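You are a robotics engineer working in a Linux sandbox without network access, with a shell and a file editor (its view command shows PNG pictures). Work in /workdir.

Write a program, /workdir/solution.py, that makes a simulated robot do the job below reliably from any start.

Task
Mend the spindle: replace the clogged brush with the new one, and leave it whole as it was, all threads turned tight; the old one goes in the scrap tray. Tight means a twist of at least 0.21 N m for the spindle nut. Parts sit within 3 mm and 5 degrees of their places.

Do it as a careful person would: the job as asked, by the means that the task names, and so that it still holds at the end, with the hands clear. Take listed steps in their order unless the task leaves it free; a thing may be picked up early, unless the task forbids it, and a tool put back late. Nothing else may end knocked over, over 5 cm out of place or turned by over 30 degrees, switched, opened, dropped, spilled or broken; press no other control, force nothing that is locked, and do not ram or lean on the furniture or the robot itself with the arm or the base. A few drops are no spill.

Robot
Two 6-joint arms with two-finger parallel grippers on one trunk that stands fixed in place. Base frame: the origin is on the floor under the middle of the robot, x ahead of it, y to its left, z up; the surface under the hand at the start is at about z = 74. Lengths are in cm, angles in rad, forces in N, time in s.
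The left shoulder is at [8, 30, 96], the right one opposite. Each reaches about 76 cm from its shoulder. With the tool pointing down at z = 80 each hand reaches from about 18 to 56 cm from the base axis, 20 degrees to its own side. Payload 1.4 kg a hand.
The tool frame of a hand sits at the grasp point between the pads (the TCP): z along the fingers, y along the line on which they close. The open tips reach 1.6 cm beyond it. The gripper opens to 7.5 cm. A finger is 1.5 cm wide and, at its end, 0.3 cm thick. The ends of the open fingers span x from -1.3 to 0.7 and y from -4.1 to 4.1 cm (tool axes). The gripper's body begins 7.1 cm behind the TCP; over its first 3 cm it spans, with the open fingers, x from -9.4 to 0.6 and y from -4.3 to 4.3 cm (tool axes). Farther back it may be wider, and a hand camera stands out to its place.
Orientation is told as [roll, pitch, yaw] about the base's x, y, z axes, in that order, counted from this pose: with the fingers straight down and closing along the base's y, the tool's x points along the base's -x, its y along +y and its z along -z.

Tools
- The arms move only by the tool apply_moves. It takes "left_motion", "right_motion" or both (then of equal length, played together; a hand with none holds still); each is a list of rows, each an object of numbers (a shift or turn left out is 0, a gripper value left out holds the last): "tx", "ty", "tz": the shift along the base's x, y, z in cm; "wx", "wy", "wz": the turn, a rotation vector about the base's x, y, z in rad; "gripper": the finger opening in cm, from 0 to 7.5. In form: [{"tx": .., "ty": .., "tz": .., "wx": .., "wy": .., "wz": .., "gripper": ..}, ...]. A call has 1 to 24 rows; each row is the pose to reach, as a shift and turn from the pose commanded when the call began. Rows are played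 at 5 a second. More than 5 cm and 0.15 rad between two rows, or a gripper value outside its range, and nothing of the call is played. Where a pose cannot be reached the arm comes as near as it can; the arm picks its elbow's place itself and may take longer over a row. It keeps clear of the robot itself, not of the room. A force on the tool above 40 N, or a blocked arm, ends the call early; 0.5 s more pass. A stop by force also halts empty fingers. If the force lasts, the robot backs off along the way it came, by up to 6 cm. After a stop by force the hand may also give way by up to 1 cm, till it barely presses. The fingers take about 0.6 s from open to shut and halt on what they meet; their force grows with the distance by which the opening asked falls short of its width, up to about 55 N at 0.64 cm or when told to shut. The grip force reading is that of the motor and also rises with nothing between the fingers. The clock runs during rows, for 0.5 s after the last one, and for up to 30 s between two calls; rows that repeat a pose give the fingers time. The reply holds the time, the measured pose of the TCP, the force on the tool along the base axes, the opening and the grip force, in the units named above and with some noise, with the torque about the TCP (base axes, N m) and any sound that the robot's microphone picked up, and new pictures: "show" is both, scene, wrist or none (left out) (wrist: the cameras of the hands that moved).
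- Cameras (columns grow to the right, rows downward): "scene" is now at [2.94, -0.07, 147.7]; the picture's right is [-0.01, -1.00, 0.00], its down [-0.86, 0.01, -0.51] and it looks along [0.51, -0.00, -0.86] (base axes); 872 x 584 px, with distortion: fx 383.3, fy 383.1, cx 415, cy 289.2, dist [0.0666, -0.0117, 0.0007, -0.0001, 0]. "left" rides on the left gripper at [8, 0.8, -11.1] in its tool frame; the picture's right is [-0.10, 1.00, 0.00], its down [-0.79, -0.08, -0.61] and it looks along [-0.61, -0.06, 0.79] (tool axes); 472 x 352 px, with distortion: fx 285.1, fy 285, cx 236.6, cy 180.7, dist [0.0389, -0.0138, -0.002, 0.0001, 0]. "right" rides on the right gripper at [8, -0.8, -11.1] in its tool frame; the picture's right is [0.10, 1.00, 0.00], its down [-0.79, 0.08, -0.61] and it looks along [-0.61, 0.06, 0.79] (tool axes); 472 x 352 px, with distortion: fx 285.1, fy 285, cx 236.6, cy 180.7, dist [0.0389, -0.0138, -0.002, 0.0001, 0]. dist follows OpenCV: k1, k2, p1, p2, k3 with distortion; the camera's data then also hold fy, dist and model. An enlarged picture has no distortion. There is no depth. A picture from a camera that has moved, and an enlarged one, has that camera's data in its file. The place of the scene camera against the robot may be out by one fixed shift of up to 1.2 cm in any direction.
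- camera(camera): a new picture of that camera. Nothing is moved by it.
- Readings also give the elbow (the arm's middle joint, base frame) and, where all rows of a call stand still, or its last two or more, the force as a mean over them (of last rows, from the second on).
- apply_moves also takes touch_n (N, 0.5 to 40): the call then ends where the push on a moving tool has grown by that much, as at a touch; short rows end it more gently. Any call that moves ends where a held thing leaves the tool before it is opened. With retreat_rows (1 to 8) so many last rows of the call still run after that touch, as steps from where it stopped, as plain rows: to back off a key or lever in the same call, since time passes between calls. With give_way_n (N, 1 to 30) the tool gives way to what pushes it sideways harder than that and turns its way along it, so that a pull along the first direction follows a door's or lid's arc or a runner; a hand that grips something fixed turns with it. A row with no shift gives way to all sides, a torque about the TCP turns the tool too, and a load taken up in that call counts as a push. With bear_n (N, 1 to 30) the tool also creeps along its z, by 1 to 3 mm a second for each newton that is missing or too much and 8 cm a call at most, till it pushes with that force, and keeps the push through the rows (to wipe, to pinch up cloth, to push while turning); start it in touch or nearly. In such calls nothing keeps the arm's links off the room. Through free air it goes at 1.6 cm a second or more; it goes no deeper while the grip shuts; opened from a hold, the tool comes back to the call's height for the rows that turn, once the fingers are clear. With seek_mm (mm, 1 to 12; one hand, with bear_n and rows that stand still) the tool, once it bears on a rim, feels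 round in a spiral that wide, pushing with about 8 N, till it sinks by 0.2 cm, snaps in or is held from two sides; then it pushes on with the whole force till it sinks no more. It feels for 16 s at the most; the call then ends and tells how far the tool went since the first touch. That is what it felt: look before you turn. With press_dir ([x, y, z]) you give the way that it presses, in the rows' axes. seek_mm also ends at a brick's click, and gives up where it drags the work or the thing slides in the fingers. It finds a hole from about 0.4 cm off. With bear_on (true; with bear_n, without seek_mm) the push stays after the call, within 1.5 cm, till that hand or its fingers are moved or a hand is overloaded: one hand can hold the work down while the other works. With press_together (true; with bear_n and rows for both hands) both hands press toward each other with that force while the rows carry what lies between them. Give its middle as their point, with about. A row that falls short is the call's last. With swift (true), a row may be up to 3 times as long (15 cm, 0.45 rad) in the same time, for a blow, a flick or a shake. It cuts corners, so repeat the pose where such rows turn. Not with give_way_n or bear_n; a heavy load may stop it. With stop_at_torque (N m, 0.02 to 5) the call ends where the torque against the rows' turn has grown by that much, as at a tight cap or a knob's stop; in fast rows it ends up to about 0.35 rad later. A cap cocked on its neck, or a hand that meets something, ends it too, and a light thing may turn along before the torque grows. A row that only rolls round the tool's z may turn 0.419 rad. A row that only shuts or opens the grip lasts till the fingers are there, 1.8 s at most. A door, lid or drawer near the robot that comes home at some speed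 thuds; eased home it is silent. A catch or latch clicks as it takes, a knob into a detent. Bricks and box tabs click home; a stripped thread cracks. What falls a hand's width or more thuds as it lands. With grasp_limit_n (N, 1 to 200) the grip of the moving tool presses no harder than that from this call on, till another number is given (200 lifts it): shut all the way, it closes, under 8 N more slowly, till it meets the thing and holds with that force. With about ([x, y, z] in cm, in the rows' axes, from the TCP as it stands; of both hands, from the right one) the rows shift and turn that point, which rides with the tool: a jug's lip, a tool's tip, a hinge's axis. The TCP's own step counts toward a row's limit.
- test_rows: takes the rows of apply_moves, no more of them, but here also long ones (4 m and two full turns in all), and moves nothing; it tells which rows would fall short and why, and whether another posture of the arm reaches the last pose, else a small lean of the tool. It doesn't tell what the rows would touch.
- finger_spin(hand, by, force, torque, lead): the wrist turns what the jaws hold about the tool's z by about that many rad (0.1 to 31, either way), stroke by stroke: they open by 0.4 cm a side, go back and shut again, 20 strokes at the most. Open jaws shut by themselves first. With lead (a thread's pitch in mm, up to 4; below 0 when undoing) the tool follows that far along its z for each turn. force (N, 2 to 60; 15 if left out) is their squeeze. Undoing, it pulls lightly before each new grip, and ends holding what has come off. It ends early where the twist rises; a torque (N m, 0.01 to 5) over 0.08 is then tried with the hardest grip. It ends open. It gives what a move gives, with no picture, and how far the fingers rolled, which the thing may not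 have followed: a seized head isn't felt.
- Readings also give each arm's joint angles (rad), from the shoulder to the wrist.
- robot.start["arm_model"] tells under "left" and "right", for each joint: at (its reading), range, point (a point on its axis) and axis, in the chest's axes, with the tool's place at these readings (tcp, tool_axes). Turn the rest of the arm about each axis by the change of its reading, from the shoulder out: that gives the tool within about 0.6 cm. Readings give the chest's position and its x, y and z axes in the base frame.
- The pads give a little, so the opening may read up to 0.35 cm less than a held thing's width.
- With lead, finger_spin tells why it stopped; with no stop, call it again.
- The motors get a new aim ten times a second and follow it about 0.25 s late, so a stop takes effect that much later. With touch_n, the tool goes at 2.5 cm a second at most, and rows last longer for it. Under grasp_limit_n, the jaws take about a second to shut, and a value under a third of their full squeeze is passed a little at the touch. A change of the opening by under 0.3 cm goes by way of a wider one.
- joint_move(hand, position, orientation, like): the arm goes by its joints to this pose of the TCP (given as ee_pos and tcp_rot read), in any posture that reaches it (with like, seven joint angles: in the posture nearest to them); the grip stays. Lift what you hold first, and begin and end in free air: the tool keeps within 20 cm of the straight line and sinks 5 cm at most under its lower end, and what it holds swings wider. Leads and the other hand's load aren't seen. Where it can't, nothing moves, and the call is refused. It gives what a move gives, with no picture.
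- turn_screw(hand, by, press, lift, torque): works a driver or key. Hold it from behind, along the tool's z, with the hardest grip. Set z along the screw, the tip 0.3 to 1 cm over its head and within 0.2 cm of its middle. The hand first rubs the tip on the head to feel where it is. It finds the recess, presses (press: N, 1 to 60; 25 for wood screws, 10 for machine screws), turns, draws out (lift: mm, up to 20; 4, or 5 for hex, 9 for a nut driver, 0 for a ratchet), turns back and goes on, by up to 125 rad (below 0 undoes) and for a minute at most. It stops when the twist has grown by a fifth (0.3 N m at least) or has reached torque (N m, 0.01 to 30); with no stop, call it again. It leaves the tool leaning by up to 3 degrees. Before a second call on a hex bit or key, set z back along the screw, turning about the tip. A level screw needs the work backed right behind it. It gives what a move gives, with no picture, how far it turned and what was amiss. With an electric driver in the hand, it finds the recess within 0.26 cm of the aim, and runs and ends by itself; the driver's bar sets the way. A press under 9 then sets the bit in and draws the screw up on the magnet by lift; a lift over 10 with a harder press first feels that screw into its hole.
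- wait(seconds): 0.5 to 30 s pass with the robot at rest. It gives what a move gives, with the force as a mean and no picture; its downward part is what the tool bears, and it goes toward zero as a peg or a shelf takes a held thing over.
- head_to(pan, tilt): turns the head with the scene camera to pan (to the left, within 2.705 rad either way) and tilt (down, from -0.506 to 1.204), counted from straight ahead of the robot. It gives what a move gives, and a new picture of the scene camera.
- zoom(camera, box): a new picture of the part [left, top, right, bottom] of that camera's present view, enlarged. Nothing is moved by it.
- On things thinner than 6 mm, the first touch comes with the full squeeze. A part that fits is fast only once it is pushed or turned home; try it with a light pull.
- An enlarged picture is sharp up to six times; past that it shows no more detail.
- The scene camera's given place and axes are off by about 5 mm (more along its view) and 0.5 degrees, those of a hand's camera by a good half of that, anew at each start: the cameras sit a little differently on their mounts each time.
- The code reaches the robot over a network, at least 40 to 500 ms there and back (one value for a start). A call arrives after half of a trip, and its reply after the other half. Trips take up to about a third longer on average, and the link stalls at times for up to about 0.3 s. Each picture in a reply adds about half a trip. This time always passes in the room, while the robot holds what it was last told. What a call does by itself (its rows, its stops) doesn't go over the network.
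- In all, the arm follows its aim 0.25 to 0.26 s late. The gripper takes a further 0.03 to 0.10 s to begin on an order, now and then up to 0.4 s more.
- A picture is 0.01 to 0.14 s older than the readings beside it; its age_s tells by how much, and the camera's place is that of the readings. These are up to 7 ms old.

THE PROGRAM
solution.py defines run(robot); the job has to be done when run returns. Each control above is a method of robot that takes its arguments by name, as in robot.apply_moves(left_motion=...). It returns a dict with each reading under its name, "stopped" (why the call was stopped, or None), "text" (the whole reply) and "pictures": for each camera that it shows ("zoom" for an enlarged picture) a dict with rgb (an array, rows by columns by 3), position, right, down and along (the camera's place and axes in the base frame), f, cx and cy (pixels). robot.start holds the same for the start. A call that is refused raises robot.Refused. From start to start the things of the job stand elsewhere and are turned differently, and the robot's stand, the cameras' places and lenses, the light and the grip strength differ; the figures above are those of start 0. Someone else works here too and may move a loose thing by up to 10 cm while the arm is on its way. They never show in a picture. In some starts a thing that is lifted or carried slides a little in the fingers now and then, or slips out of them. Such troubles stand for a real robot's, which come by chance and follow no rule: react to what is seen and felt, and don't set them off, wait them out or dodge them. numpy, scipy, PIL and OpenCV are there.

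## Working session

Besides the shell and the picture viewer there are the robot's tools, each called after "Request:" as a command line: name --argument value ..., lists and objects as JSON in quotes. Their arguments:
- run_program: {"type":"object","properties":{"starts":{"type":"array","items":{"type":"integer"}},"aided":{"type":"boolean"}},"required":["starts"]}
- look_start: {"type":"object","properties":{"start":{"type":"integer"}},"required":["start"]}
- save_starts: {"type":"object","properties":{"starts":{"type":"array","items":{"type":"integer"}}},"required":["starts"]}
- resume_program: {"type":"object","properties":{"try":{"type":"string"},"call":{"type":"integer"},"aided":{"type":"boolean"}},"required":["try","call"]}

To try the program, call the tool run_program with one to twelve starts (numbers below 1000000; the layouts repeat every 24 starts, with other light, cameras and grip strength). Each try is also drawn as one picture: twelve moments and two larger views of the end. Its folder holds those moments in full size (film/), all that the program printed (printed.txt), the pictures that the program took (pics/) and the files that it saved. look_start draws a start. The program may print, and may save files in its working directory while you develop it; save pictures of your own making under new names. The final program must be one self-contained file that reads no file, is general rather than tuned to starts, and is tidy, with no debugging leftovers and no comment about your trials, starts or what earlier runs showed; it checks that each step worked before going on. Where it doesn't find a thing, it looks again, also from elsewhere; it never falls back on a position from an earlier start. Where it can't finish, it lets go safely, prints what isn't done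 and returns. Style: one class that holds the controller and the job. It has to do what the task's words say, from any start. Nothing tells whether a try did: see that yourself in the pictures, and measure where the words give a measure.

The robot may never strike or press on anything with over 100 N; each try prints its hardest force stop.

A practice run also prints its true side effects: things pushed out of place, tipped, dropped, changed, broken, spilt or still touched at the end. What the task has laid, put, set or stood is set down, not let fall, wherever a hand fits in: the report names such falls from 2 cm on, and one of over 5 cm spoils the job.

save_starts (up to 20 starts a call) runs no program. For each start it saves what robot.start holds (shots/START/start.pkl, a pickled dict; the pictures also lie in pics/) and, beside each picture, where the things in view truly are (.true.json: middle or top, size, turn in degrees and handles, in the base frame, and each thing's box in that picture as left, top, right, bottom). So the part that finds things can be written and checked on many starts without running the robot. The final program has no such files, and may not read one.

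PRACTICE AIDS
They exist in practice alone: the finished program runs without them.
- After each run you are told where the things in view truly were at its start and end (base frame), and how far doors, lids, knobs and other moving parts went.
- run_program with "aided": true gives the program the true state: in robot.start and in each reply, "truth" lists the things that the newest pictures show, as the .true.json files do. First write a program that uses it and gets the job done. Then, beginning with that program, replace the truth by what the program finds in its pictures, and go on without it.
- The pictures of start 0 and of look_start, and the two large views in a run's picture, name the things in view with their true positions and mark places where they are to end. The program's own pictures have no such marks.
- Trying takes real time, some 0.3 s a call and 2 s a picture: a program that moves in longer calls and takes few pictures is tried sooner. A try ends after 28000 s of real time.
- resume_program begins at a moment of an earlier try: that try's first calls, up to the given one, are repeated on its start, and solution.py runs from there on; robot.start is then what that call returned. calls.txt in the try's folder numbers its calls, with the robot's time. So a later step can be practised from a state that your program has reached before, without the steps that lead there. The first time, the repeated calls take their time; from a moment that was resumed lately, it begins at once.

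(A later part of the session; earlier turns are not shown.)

```bash
cd /workdir && ls -la . src dev && wc -l src/*.py && cat src/a_geometry.py src/b_shapes.py
```

```text
.:
total 112
drwxr-xr-x  9 agent agent  4096 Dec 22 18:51 .
drwxr-xr-x 22 root  root   4096 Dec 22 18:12 ..
drwxr-xr-x  2 agent agent  4096 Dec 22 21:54 dev
drwxr-xr-x  2 agent agent  4096 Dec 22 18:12 pics
drwxr-xr-x 49 agent agent  4096 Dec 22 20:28 runs
drwxr-xr-x 42 agent agent  4096 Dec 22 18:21 shots
-rw-r--r--  1 agent agent 71992 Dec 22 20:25 solution.py
drwxr-xr-x  2 agent agent  4096 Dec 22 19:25 src
drwxr-xr-x  3 agent agent  4096 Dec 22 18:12 start0
drwxr-xr-x  2 agent agent  4096 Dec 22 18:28 view

dev:
total 176
drwxr-xr-x 2 agent agent 4096 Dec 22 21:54 .
drwxr-xr-x 9 agent agent 4096 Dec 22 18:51 ..
-rw-r--r-- 1 agent agent 3580 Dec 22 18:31 base.py
-rw-r--r-- 1 agent agent  715 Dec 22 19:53 cal.py
-rw-r--r-- 1 agent agent 1608 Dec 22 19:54 cal2.py
-rw-r--r-- 1 agent agent 1868 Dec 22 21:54 d15.py
-rw-r--r-- 1 agent agent  502 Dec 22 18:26 e1.py
-rw-r--r-- 1 agent agent 1271 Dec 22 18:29 e2.py
-rw-r--r-- 1 agent agent  813 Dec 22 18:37 e3.py
-rw-r--r-- 1 agent agent 3262 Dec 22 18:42 e4.py
-rw-r--r-- 1 agent agent 2285 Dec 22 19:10 e5.py
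-rw-r--r-- 1 agent agent  992 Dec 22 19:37 e6.py
-rw-r--r-- 1 agent agent 2678 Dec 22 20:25 e7.py
-rw-r--r-- 1 agent agent 6403 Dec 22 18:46 fit0.py
-rw-r--r-- 1 agent agent  486 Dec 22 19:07 fits.py
-rw-r--r-- 1 agent agent  774 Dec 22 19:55 fric.py
-rw-r--r-- 1 agent agent 1222 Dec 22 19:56 fric2.py
-rw-r--r-- 1 agent agent   63 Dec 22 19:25 full.py
-rw-r--r-- 1 agent agent 2013 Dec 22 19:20 hyper.py
-rw-r--r-- 1 agent agent 2242 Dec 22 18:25 kin.py
-rw-r--r-- 1 agent agent  783 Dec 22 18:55 lay.py
-rwxr-xr-x 1 agent agent  234 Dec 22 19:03 mk.sh
-rw-r--r-- 1 agent agent 3788 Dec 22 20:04 mock.py
-rw-r--r-- 1 agent agent  372 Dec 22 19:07 pics.py
-rw-r--r-- 1 agent agent  936 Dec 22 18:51 t1.py
-rw-r--r-- 1 agent agent 1414 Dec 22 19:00 t10.py
-rw-r--r-- 1 agent agent 1695 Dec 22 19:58 t11.py
-rw-r--r-- 1 agent agent  578 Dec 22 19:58 t12.py
-rw-r--r-- 1 agent agent 1270 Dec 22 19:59 t13.py
-rw-r--r-- 1 agent agent  588 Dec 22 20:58 t14.py
-rw-r--r-- 1 agent agent  974 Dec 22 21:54 t15.py
-rw-r--r-- 1 agent agent 1307 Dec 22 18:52 t2.py
-rw-r--r-- 1 agent agent 2161 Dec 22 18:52 t3.py
-rw-r--r-- 1 agent agent  201 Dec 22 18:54 t4.py
-rw-r--r-- 1 agent agent  617 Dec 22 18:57 t5.py
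-rw-r--r-- 1 agent agent  784 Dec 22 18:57 t6.py
-rw-r--r-- 1 agent agent  971 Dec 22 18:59 t7.py
-rw-r--r-- 1 agent agent 1515 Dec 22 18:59 t8.py
-rw-r--r-- 1 agent agent  365 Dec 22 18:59 t9.py
-rw-r--r-- 1 agent agent 2411 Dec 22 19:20 util.py
-rw-r--r-- 1 agent agent  954 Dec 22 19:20 vt.py
-rw-r--r-- 1 agent agent 4604 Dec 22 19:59 wrap.py

src:
total 100
drwxr-xr-x 2 agent agent  4096 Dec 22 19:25 .
drwxr-xr-x 9 agent agent  4096 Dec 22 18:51 ..
-rw-r--r-- 1 agent agent  2898 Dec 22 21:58 a_geometry.py
-rw-r--r-- 1 agent agent  2523 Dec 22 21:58 b_shapes.py
-rw-r--r-- 1 agent agent 12251 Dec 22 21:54 c_vision.py
-rw-r--r-- 1 agent agent  8552 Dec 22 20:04 d_arm.py
-rw-r--r-- 1 agent agent  6551 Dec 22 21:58 e_survey.py
-rw-r--r-- 1 agent agent 12458 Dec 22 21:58 f_control.py
-rw-r--r-- 1 agent agent 13557 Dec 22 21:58 g_seeing.py
-rw-r--r-- 1 agent agent 17789 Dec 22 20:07 h_steps.py
   93 src/a_geometry.py
   42 src/b_shapes.py
  239 src/c_vision.py
  175 src/d_arm.py
  146 src/e_survey.py
  231 src/f_control.py
  238 src/g_seeing.py
  353 src/h_steps.py
 1517 total
"""Replace the clogged brush of the deflashing spindle.

The head camera finds the things on the mat.  The hand camera then fits edge models of the
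spindle and its parts; these fits correct the arm's readings and tell how a part lies in the
fingers.  Lengths are in cm, angles in rad, poses are 4 x 4 matrices in the base frame.
"""
from functools import partial
from itertools import product
from types import SimpleNamespace

import cv2
import numpy as np
from scipy.linalg import block_diag
from scipy.ndimage import gaussian_filter1d
from scipy.sparse import coo_matrix
from scipy.sparse.csgraph import dijkstra
from scipy.spatial.transform import Rotation

TABLE = 74.0
UP = np.array([0.0, 0.0, 1.0])
FINGERS_DOWN = np.diag([-1.0, 1.0, -1.0])
DEG = np.pi / 180


# ---------------------------------------------------------------------------- geometry

def rotation(vector):
    vector = np.array(vector, float)
    return Rotation.from_rotvec(vector.reshape(-1, 3)).as_matrix().reshape(vector.shape + (3,))


def rotation_vector(matrix):
    return Rotation.from_matrix(matrix).as_rotvec()


def about(axis, angle):
    """Rotation matrices about a base axis (0, 1, 2) for one angle or an array of them."""
    angle = np.asarray(angle, float)
    i, j = (axis + 1) % 3, (axis + 2) % 3
    matrix = np.zeros(angle.shape + (3, 3))
    matrix[..., axis, axis] = 1
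    matrix[..., i, i] = matrix[..., j, j] = np.cos(angle)
    matrix[..., j, i] = np.sin(angle)
    matrix[..., i, j] = -np.sin(angle)
    return matrix


def pose(position, matrix=np.eye(3)):
    result = np.zeros(np.shape(matrix)[:-2] + (4, 4))
    result[..., :3, :3], result[..., :3, 3], result[..., 3, 3] = matrix, position, 1
    return result


def inverse(frame):
    return np.linalg.inv(frame)


def carry(frame, points):
    """Points given in a frame, told in the frame's parent."""
    return np.asarray(points, float) @ frame[:3, :3].T + frame[:3, 3]


def shifted(frame, shift):
    result = frame.copy()
    result[..., :3, 3] += shift
    return result


def twisted(frame, twist, pivot=None):
    """Frames shifted by twist[:3] and turned by twist[3:] about the pivot, or their own origin."""
    turn, origin = rotation(twist[..., 3:]), frame[..., :3, 3]
    if pivot is not None:
        origin = pivot + turn @ (origin - pivot)
    return pose(origin + twist[..., :3], turn @ frame[..., :3, :3])


def twist_between(start, end):
    return np.r_[end[:3, 3] - start[:3, 3], rotation_vector(end[:3, :3] @ start[:3, :3].T)]


def spread(shift, turn):
    """Covariance of a twist from its standard deviations along and about the three axes."""
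    return np.diag(np.r_[np.ones(3) * shift, np.ones(3) * turn] ** 2)


def wrap(angle):
    return (angle + np.pi) % (2 * np.pi) - np.pi


def lean(frame):
    """Angle of a frame's z axis from the vertical."""
    return float(np.arccos(min(1.0, abs(frame[2, 2]))))


# ---------------------------------------------------------------------------- shapes
# A shape stands on z = 0 around its z axis.  solids (z0, z1, r0, r1) hide what lies behind
# them; rings (z, r, x, y), the outlines of walls (z0, z1, r) and plate edges are tracked.
# A face (z, r0, r1) is a flat ring on top that has to look plain.

def shape(solids=(), rings=(), walls=(), plate=None, face=None):
    rings = [tuple(ring) + (0.0, 0.0)[len(ring) - 2:] for ring in rings]
    return SimpleNamespace(solids=list(solids), rings=rings, walls=list(walls), plate=plate, face=face)


def stacked(base, parts):
    """The base shape with the given parts on its shaft."""
    whole = shape(base.solids, base.rings, base.walls, base.plate)
    for part in parts:
        up = part.seat + part.rise
        whole.solids += [(a + up, b + up, r0, r1) for a, b, r0, r1 in part.shape.solids]
        whole.rings += [(z + up, r, x, y) for z, r, x, y in part.shape.rings]
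        whole.walls += [(a + up, b + up, r) for a, b, r in part.shape.walls]
    return whole


SHAFT_TIP = 16.0
BOLTS = [(x, y) for x in (-4.0, 4.0) for y in (-5.0, 5.0)]
SPINDLE = shape(
    solids=[(0, 6.16, 4.0, 4.0), (6.16, 6.76, 4.0, 3.6), (6.76, 7.3, 3.6, 1.4), (7.3, 8.4, 1.4, 1.4),
            (8.4, 9.2, 2.0, 2.0), (9.2, 13.8, 0.6, 0.6), (13.8, SHAFT_TIP, 0.4, 0.38)],
    rings=[(6.16, 4.0), (8.39, 1.995), (9.16, 1.995), (13.79, 0.6), (SHAFT_TIP, 0.28)]
    + [(1.53, r, x, y) for x, y in BOLTS for r in (0.59, 0.22)],
    walls=[(1.5, 6.1, 4.0), (9.4, 13.7, 0.6), (14.3, 15.7, 0.38)],
    plate=(5.11, 6.19, 0.2, 1.04))
NUT_SHAPE = shape([(0, 0.45, 1.15, 1.15), (0.45, 1.6, 1.39, 1.35)], [(1.6, 1.34), (1.6, 0.53), (0.47, 1.39)],
                  [(0.6, 1.45, 1.41)], face=(1.6, 0.75, 1.1))
NUT_UNDERSIDE = shape([(0, 1.15, 1.35, 1.39), (1.15, 1.6, 1.15, 1.15)], [(1.6, 1.12), (1.6, 0.53), (1.13, 1.39)],
                      [(0.15, 1.0, 1.41)], face=(1.6, 0.72, 0.92))
FLANGE_SHAPE = shape([(0, 1.1, 2.1, 2.08)], [(1.06, 2.09), (1.1, 0.735), (1.0, 0.635), (0.05, 2.09)],
                     [(0.2, 0.9, 2.1)], face=(1.1, 1.0, 1.8))
BRUSH_SHAPE = shape([(0.3, 3.7, 2.68, 2.68), (0, 4.0, 1.5, 1.48)], [(3.955, 1.495), (4.0, 0.735), (3.9, 0.635)],
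                    face=(4.0, 0.95, 1.22))
TRAY_HALF, TRAY_FLOOR, TRAY_RIM = np.array([6.5, 6.0]), 0.4, 3.2
TRAY_CORNERS = np.array([(x * (TRAY_HALF[0] - cut), y * (TRAY_HALF[1] - 0.5 + cut), z)
                         for x in (-1, 1) for y in (-1, 1) for cut in (0, 0.5) for z in (0, TRAY_RIM)])
```

```bash
cd /workdir && cat src/c_vision.py src/d_arm.py
```

```text
def outline(body, eye):
    """Points and tangents of a shape's edges as they can be seen from the eye."""
    pieces = []

    def line(start, end):
        start, end = np.array(start, float), np.array(end, float)
        length = np.linalg.norm(end - start)
        count = int(min(16, 2 + 3 * length))
        share = (np.arange(count)[:, None] + 0.5) / count
        pieces.append((start + share * (end - start), np.tile((end - start) / length, (count, 1))))

    for z, radius, x, y in body.rings:
        count = int(np.clip(32 * radius, 10, 64))
        angle = np.arange(count) * 2 * np.pi / count
        cos, sin = np.cos(angle), np.sin(angle)
        pieces.append((np.c_[x + radius * cos, y + radius * sin, 0 * cos + z], np.c_[-sin, cos, 0 * cos]))
    for low, high, radius in body.walls:
        half = np.arccos(min(1.0, radius / np.hypot(eye[0], eye[1])))
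        for angle in np.arctan2(eye[1], eye[0]) + np.array([-half, half]):
            x, y = radius * np.cos(angle), radius * np.sin(angle)
            line((x, y, low), (x, y, high))
    if body.plate:
        x, y, low, high = body.plate
        for side in (-1, 1):
            z = low if side * eye[0] > x else high
            line((side * x, 0.5 - y, z), (side * x, y - 0.5, z))
            z = low if side * eye[1] > y else high
            line((0.5 - x, side * y, z), (x - 0.5, side * y, z))
    points, tangents = (np.vstack(column) for column in zip(*pieces))
    rays = eye - points
    rays /= np.linalg.norm(rays, axis=1)[:, None]
    probes = points[:, None] + rays[:, None] * np.r_[0.02, 0.1:1:0.1, 1:12:0.25][:, None]
    radial, z = np.hypot(probes[..., 0], probes[..., 1]), probes[..., 2]
    hidden = np.zeros(len(points), bool)
    for low, high, r0, r1 in body.solids:
        limit = r0 + (r1 - r0) * (z - low) / (high - low) - 0.03
        hidden |= ((z > low) & (z < high) & (radial < limit)).any(1)
    return points[~hidden], tangents[~hidden]


# ---------------------------------------------------------------------------- pictures

def make_view(picture, frame, mat):
    """An undistorted picture with its camera's pose and the mat's tone in that camera.
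    Pixels marked in `covered` are ignored."""
    rgb = np.asarray(picture["rgb"], np.uint8)
    tone = cv2.GaussianBlur(16 * np.sqrt(rgb.astype(np.float32)), (0, 0), 0.8)
    grain = float(np.median(np.linalg.norm(tone[:, 1:] - tone[:, :-1], axis=2)))
    return SimpleNamespace(rgb=rgb, tone=tone, faint=max(5.0, 3 * grain), pose=frame, mat=mat, f=picture["f"],
                           centre=np.array([picture["cx"], picture["cy"]]),
                           covered=np.zeros(rgb.shape[:2], bool))


def camera_pose(picture):
    left, _, right = np.linalg.svd(np.array([picture["right"], picture["down"], picture["along"]]).T)
    return pose(picture["position"], left @ right)


def project(view, points):
    local = (np.asarray(points, float) - view.pose[:3, 3]) @ view.pose[:3, :3]
    return view.centre + view.f * local[..., :2] / np.maximum(local[..., 2:], 0.5)


def sample(image, pixels):
    pixels = np.asarray(pixels, np.float32)
    return cv2.remap(image, pixels[..., 0], pixels[..., 1], cv2.INTER_LINEAR)


def in_sight(view, pixels):
    height, width = view.covered.shape
    inside = ((pixels > 3) & (pixels < [width - 4, height - 4])).all(-1)
    index = np.where(inside[..., None], pixels, 0).astype(int)
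    return inside & ~view.covered[index[..., 1], index[..., 0]]


def silhouette(view, points):
    """Mask of the part of a view that the hull of these points takes up."""
    hull = cv2.convexHull(np.clip(project(view, points), -5000, 5000).astype(np.int32))
    return cv2.fillConvexPoly(np.zeros(view.covered.shape, np.uint8), hull, 1) > 0


def cylinder(frame, radius, low, high):
    """Points around both ends of a cylinder on a frame's z axis."""
    rim = about(2, np.arange(16) * np.pi / 8) @ [radius, 0, 0]
    return carry(frame, np.vstack([rim + [0, 0, low], rim + [0, 0, high]]))


def without(view, *hulls):
    """A copy of a view in which these hulls of points are ignored too."""
    covered = np.any([view.covered] + [silhouette(view, points) for points in hulls], axis=0)
    return SimpleNamespace(**{**vars(view), "covered": covered})


def edge_geometry(view, edges, frame, pivot):
    """Pixels and normals of the visible model edges, and how a twist of the model moves them."""
    points, tangents = edges(carry(inverse(frame), view.pose[:3, 3]))
    points, tangents = carry(frame, points), tangents @ frame[:3, :3].T
    pixels = project(view, points)
    along = project(view, points + 0.01 * tangents) - pixels
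    normals = along[:, ::-1] * [1, -1] / (np.linalg.norm(along, axis=1)[:, None] + 1e-9)
    motions = [np.tile(axis, (len(points), 1)) for axis in np.eye(3)]
    motions += [np.cross(axis, points - pivot) for axis in np.eye(3)]
    slopes = np.stack([(project(view, points + 1e-3 * m) - pixels) / 1e-3 for m in motions], axis=2)
    keep = in_sight(view, pixels)
    return pixels[keep], normals[keep], slopes[keep]


def nearest_edges(view, pixels, normals, width):
    """Offset along each normal to the likeliest edge in the picture, and its weight (0 to 1)."""
    steps = np.arange(-int(3 * width) - 3, int(3 * width) + 3.1, 0.5)
    across = pixels[:, None] + normals[:, None] * steps[:, None]
    sideways = (normals[:, ::-1] * [1, -1])[:, None]
    profile = sum(sample(view.tone, across + k * sideways) for k in (-1.5, 0, 1.5)) / 3
    slope = np.linalg.norm(profile[:, 2:] - profile[:, :-2], axis=2)
    before, here, after = slope[:, :-2], slope[:, 1:-1], slope[:, 2:]
    peak = (here >= before) & (here > after)
    offset = steps[2:-2] + peak * 0.25 * (before - after) / np.minimum(before - 2 * here + after, -1e-6)
    weight = peak * here ** 2 / (here ** 2 + view.faint ** 2) * np.exp(-0.5 * (offset / width) ** 2)
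    best = np.arange(len(pixels)), weight.argmax(1)
    return offset[best], weight[best]


def edge_maps(view):
    """For eight directions: how clearly an edge runs across that direction at each pixel."""
    smooth = cv2.GaussianBlur(view.tone, (0, 0), 0.8)
    dx, dy = (cv2.Sobel(smooth, -1, a, 1 - a) / 8 for a in (1, 0))
    xx, yy, xy = (dx * dx).sum(2), (dy * dy).sum(2), (dx * dy).sum(2)
    scale = ~view.covered / (xx + yy + view.faint ** 2)
    cos, sin = (cv2.GaussianBlur((m * scale).astype(np.float32), (0, 0), 1.5) for m in (xx - yy, 2 * xy))
    return np.stack([cos * np.cos(k * np.pi / 4) + sin * np.sin(k * np.pi / 4) for k in range(8)])


def first_guesses(view, edges, frame, doubt, pivot):
    """Twists within the doubt (a covariance) that lay the model's edges roughly on the picture's."""
    pixels, normals, slopes = edge_geometry(view, edges, frame, pivot)
    if len(pixels) < 12:
        return []
    common = slopes.mean(0)
    twists = np.random.default_rng(0).normal(size=(80, 6)) @ np.linalg.cholesky(doubt).T
    twists[0] = 0
    warps = np.einsum("nij,kj->kni", slopes - common, twists)
    count = int(np.clip(6 * (warps ** 2).sum(2).mean(), 8, 80))
    reach = int(np.clip(3 * np.sqrt(np.linalg.eigvalsh(common @ doubt @ common.T)[-1]), 4, 110))
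    pad = reach + 60
    maps = np.pad(edge_maps(view), ((0, 0), (pad, pad), (pad, pad)))
    bins = np.round(np.arctan2(normals[:, 1], normals[:, 0]) * 8 / np.pi).astype(int) % 8
    found = []
    for twist, warp in zip(twists[:count], warps):
        corners = np.round(pixels + np.clip(warp, -55, 55)).astype(int) + pad - reach
        score = sum(maps[b, v:v + 2 * reach + 1, u:u + 2 * reach + 1] for b, (u, v) in zip(bins, corners))
        v, u = np.unravel_index(score.argmax(), score.shape)
        shift = np.linalg.pinv(common[:, :3]) @ (np.array([u, v]) - reach - common @ twist)
        found.append((score.max(), twist + np.r_[shift, 0, 0, 0]))
    return [twist for _, twist in sorted(found, key=lambda item: -item[0])[:3]]


def plainness(view, face, frame):
    """Share of a flat ring on top of a shape in which the picture shows no edge."""
    if face is None:
        return 1.0
    z, inner, outer = face
    pixels = project(view, np.vstack([cylinder(frame, radius, z, z) for radius in (inner, outer)]))
    pixels = pixels[in_sight(view, pixels)]
    if len(pixels) == 0:
        return 0.0
    around = sample(view.tone, pixels[:, None] + [(1.5, 0), (0, 1.5), (-1.5, 0), (0, -1.5)])
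    return float((np.linalg.norm(np.ptp(around, axis=1), axis=1) < 1.6 * view.faint).mean())


def fit(view, edges, frame, prior, pivot, face=None):
    """Fit a model to a view.  edges(eye) gives its visible edges, frame its expected pose and
    prior the covariance of that pose as a twist about the pivot.  The result's support is the
    share of the model's edges that the picture confirms."""
    firmness = np.linalg.inv(prior)
    best = SimpleNamespace(pose=frame, twist=np.zeros(6), cov=prior, support=0.0, merit=-np.inf)
    for narrowing in (1.0, 0.25, 0.06):
        start = best
        for guess in first_guesses(view, edges, start.pose, narrowing * prior, pivot + start.twist[:3]):
            twist = start.twist + guess
            for width in (2.5, 2.0, 1.5, 1.2, 1.0, 1.0, 1.0):
                pixels, normals, slopes = edge_geometry(view, edges, twisted(frame, twist, pivot),
                                                        pivot + twist[:3])
                if len(pixels) < 12:
                    break
                offset, weight = nearest_edges(view, pixels, normals, width)
                rows = np.einsum("ni,nij->nj", normals, slopes)
                cov = np.linalg.inv(rows.T @ (rows * weight[:, None]) + firmness)
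                twist = twist + cov @ (rows.T @ (weight * offset) - firmness @ twist)
            else:
                found = twisted(frame, twist, pivot)
                support = weight.mean() * min(1.0, plainness(view, face, found) / 0.7)
                merit = support - 0.002 * twist @ firmness @ twist
                if merit > best.merit:
                    best = SimpleNamespace(pose=found, twist=twist, cov=cov, support=support, merit=merit)
    return best


def fit_shape(view, body, frame, prior, pivot):
    return fit(view, lambda eye: outline(body, eye), frame, prior, pivot, body.face)


def log_tone(rgb, blur):
    return np.log(cv2.GaussianBlur(rgb, (0, 0), blur) + 8.0)


def colours(tone):
    """Masks of the colours that matter, from log tones counted from the mat's."""
    red, blue, bright = tone[..., 0] - tone[..., 1], tone[..., 2] - tone[..., 1], tone[..., 1]
    grey = (red > 0.035) & (red < 0.22) & (blue < 0.02) & (blue > -0.25) & (red - blue > 0.085)
    return dict(
        mat=(abs(red) < 0.05) & (abs(blue) < 0.08) & (red - blue < 0.085),
        grey=grey, dark=grey & (bright < 0.3), white=grey & (bright > 0.25),
        green=(red > -0.1) & (red < 0.045) & (blue < -0.15) & (blue > -0.6),
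        yellow=(red > 0.12) & (red < 0.6) & (blue < -0.6),
        red=(red > 0.4) & (blue > -0.6),
        blue=(red < -0.2) & (blue > 0.18))


def fit_silhouette(view, colour, points, frames):
    """Slide and turn the hull of a body's points over the table, from the best of these frames,
    till it covers a patch of its colour.  The result's support tells how well the two agree."""
    scale = view.f / np.linalg.norm(frames[0][:3, 3] - view.pose[:3, 3])
    masks = colours(log_tone(view.rgb, 0.08 * scale) - view.mat)
    weight = np.where(masks[colour], 1.0, np.where(masks["grey"], -0.2, -1.0)) * ~view.covered

    def loss(frame):
        return -weight[silhouette(view, carry(frame, points))].sum()

    frame = min(frames, key=loss)
    moves = np.vstack([np.zeros(6), np.diag([1, 1, 0, 0, 0, 0.2]), -np.diag([1, 1, 0, 0, 0, 0.2])])
    moves = moves[[0, 1, 2, 6, 7, 8, 12]]
    for size in (1.0, 1.0, 1.0, 0.6, 0.6, 0.6, 0.3, 0.3, 0.3, 0.3, 0.1, 0.1, 0.1, 0.1):
        frame = min(twisted(frame, size * moves, carry(frame, points.mean(0))), key=loss)
    inside = silhouette(view, carry(frame, points))
    near = cv2.distanceTransform(np.uint8(~inside), cv2.DIST_L2, 3) < scale
    either = (inside & (weight < -0.5)) | (near & (weight > 0))
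    return SimpleNamespace(pose=frame, gain=-loss(frame), support=(inside & (weight > 0)).sum() / (either.sum() + scale ** 2))


# ---------------------------------------------------------------------------- arm and hand

UPPER_ARM, FOREARM, WRIST_LINK, SHOULDER_OUT = 26.4, 25.2, 7.4, 2.0
WRIST_POINT = np.array([-4.42, 0.0, -16.62])
FINGERTIP = np.array([-0.05, 0.0, 1.6])
WIDE_OPEN = 7.5


def posture(base, tools):
    """The arm's posture for tool poses: joint angles, points on the joints' axes, those axes,
    and the slack (rad) to the nearest joint limit, which is below 0 out of reach."""
    turn = tools[..., :3, :3]
    wrist = turn @ WRIST_POINT + tools[..., :3, 3]
    swing = np.arctan2(wrist[..., 1] - base[1], wrist[..., 0] - base[0])
    plane = about(2, swing)
    rest = np.swapaxes(plane, -1, -2) @ turn @ FINGERS_DOWN
    tilt = -np.arctan2(rest[..., 0, 2], rest[..., 2, 2])
    side = -np.arcsin(np.clip(rest[..., 1, 2], -1, 1))
    roll = np.arctan2(rest[..., 1, 0], rest[..., 1, 1])
    link = plane @ about(1, -tilt)
    shoulder = base + SHOULDER_OUT * plane[..., 0]
    knuckle = wrist + WRIST_LINK * link[..., 2]
    out, up = ((knuckle - shoulder) * plane[..., 0]).sum(-1), knuckle[..., 2] - base[2]
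    span = np.hypot(out, up)
    bend = np.arccos(np.clip((span ** 2 - UPPER_ARM ** 2 - FOREARM ** 2) / (2 * UPPER_ARM * FOREARM), -1, 1))
    lift = np.arctan2(out, up) - np.arctan2(FOREARM * np.sin(bend), UPPER_ARM + FOREARM * np.cos(bend))
    flex = 2.9 - tilt - lift - bend
    elbow = shoulder + UPPER_ARM * (plane @ about(1, lift))[..., 2]
    slack = np.min([bend - 0.3, 2.6 - bend, 1.47 - abs(flex), 1.4 - abs(side), 1.98 - abs(roll),
                    1.4 - abs(lift), (out - 12) / 20], axis=0)
    return SimpleNamespace(
        angles=np.stack([swing, lift, bend, flex, side, roll], -1), slack=slack,
        points=np.stack([base + 0 * wrist, shoulder, elbow, knuckle, wrist, wrist], -2),
        axes=np.stack([plane[..., 2]] + 3 * [plane[..., 1]] + [link[..., 0], turn[..., 2]], -2))


def finger_edges(opening):
    """Points and tangents (tool frame) of the fingers' outline as the hand camera sees it."""
    strokes = [((-2.73, 0, -1.5), (-0.64, 0, 1.3), 12), ((-0.25, 0, 1.44), (0.35, 0, 1.44), 4),
               ((0.6, 0.35, 1.3), (0.6, 0.62, -0.2), 8), ((0.6, 0.7, -0.9), (0.6, 1.56, -3.0), 12),
               ((0.5, 0.03, 1.67), (0.5, 0.11, 1.67), 2)]
    points, tangents = [], []
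    for side in (-1, 1):
        for start, end, count in strokes:
            start, end = (np.array([start, end]) + [0, opening / 2, 0]) * [1, side, 1]
            points.append(start + (np.arange(count)[:, None] + 0.5) / count * (end - start))
            tangents.append(np.tile((end - start) / np.linalg.norm(end - start), (count, 1)))
    return np.vstack(points), np.vstack(tangents)


def hand_blocks(opening):
    """Corners (tool frame) of convex blocks that hold the fingers and the gripper's body."""
    levels = [(1.75, -0.5, 0.4), (-0.9, -2.5, 0.85), (-5.2, -5.9, 2.9), (-7.0, -7.2, 2.9)]
    sections = [[(x, opening / 2 + y, z) for x in (back, 0.7) for y in (-0.1, thick)]
                for z, back, thick in levels]
    blocks = [np.array(a + b) * [1, side, 1] for side in (-1, 1) for a, b in zip(sections, sections[1:])]
    return blocks + [np.array([(x, y, z) for x in (-9.4, 0.9) for y in (-6, 6) for z in (-6.8, -8.0)])]


def hand_balls(opening):
    """Balls (x, y, z, radius in the tool frame) that fill out the hand with its camera."""
    finger = [(x, opening / 2 + y, z, radius) for xs, y, z, radius in (
        ((-0.3, 0.35), 0.15, 1.35, 0.3), ((-1.2, 0.2), 0.3, 0.0, 0.4), ((-2.3, -1.0, 0.1), 0.5, -1.5, 0.55),
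        ((-3.3, -1.7, -0.2), 0.8, -3.2, 0.9), ((-4.6, -2.6, -0.7), 1.2, -5.3, 1.4)) for x in xs]
    body = [(x, y, -8.6, 1.7) for x in (-7.9, -5.5, -3.2, -0.9) for y in (-4.5, -1.5, 1.5, 4.5)]
    rest = [(-4.4, 0, -13.5, 5.0), (-4.4, 0, -19.0, 5.0), (8, 0, -11.4, 2.4), (4, 0, -12.5, 1.8)]
    return np.vstack([finger, np.array(finger) * [1, -1, 1, 1], body, rest])


def hand_over(point, heading, tilt):
    """Tool poses with the fingertips at a point, headed that way and tilted ahead from the vertical."""
    turn = about(2, heading) @ about(1, -tilt) @ FINGERS_DOWN
    return pose(point - turn @ FINGERTIP, turn)


def straight(start, end, shares):
    """Poses at these shares of the straight way between two poses."""
    return twisted(start, np.outer(shares, twist_between(start, end)))


def eased(length):
    """Shares of a way that is so many rows long at full speed, starting and ending gently."""
    count = 1
    while True:
        steps = np.minimum(1, np.minimum(np.arange(1, count + 1), np.arange(count, 0, -1)) / 2.5)
        if steps.sum() >= length:
            return np.cumsum(steps) / steps.sum()
        count += 1


def cheapest_way(points, cost, start, goal):
    """Indices of the cheapest way between two nodes of a 3-d grid, or None.  cost is by the cm."""
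    nodes = np.arange(cost.size).reshape(cost.shape)
    padded = np.pad(nodes, 1, constant_values=-1)
    points, flat, links = points.reshape(-1, 3), cost.ravel(), []
    for i, j, k in np.ndindex(2, 3, 3):
        onward = padded[i + 1:, j:, k:][:cost.shape[0], :cost.shape[1], :cost.shape[2]]
        a, b = nodes[onward >= 0], onward[onward >= 0]
        links.append((a, b, (0.3 + np.linalg.norm(points[a] - points[b], axis=1)) * (flat[a] + flat[b])))
    a, b, weight = map(np.concatenate, zip(*links))
    open_ = np.isfinite(weight)
    graph = coo_matrix((weight[open_], (a[open_], b[open_])), shape=(cost.size,) * 2)
    _, before = dijkstra(graph, indices=nodes[start], return_predecessors=True)
    way = [nodes[goal]]
    while way[-1] != nodes[start]:
        if before[way[-1]] < 0:
            return None
        way.append(before[way[-1]])
    return np.array(np.unravel_index(way[::-1], cost.shape)).T


# The true tool pose differs from its reading by a twist, taken as a Gaussian process.  Its sources
# are offsets of the six joints, a shift of the base, and a shift and turn of the hand; each has a
# lasting share and one that changes with the posture.
LASTING = np.r_[[0.7 * DEG] * 3, [2.8 * DEG] * 3, [1.0] * 3, [0.1] * 3, [0.3 * DEG] * 3] ** 2
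BY_POSTURE = np.r_[[0.05 * DEG] * 6, [0.1] * 3, [0.0] * 3, [0.15 * DEG] * 3] ** 2


def error_sources(arm, readings):
    """For tool readings: how each source of error twists the tool, and the joint angles."""
    joints = posture(arm.base, readings)
    effect = np.zeros(readings.shape[:-2] + (6, 15))
    lever = readings[..., None, :3, 3] - joints.points
    effect[..., :3, :6] = np.swapaxes(np.cross(joints.axes, lever), -1, -2)
    effect[..., 3:, :6] = np.swapaxes(joints.axes, -1, -2)
    effect[..., :3, 6:9] = np.eye(3)
    effect[..., :3, 9:12] = effect[..., 3:, 12:] = readings[..., :3, :3]
    return SimpleNamespace(effect=effect, angles=joints.angles)


def error_covariance(here, known):
    """Covariance (... x 6 x 6n) of the error at some readings with that at n others."""
    apart = ((here.angles[..., None, :] - known.angles) ** 2).sum(-1)
    variance = LASTING + BY_POSTURE * np.exp(-apart / 2)[..., None]
    sources = (variance[..., None, :] * known.effect).reshape(apart.shape[:-1] + (-1, 15))
    return here.effect @ np.swapaxes(sources, -1, -2)


def expected_error(arm, readings):
    if not arm.sightings:
        return np.zeros(readings.shape[:-2] + (6,))
    return error_covariance(error_sources(arm, readings), arm.known) @ arm.weights


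def error_doubt(arm, reading):
    """Covariance of the error that is left at one reading."""
    here = error_sources(arm, reading)
    doubt = here.effect * (LASTING + BY_POSTURE) @ here.effect.T
    if arm.sightings:
        link = error_covariance(here, arm.known)
        doubt = doubt - link @ arm.gain @ link.T
    return (doubt + doubt.T) / 2


def add_sighting(arm, reading, firmness, evidence):
    """Take in a measured error twist, given as its information matrix and vector."""
    arm.sightings.append((reading, firmness, evidence))
    readings, matrices, vectors = zip(*arm.sightings)
    arm.known, firm = error_sources(arm, np.array(readings)), block_diag(*matrices)
    joint = error_covariance(arm.known, arm.known).reshape(firm.shape)
    solved = np.linalg.inv(np.eye(len(firm)) + firm @ joint)
    arm.gain, arm.weights = solved @ firm, solved @ np.concatenate(vectors)


def true_pose(arm, readings):
    return twisted(readings, expected_error(arm, readings))


def reading_for(arm, tools):
    readings = tools
    for _ in range(3):
        readings = twisted(tools, -expected_error(arm, readings))
    return readings
```

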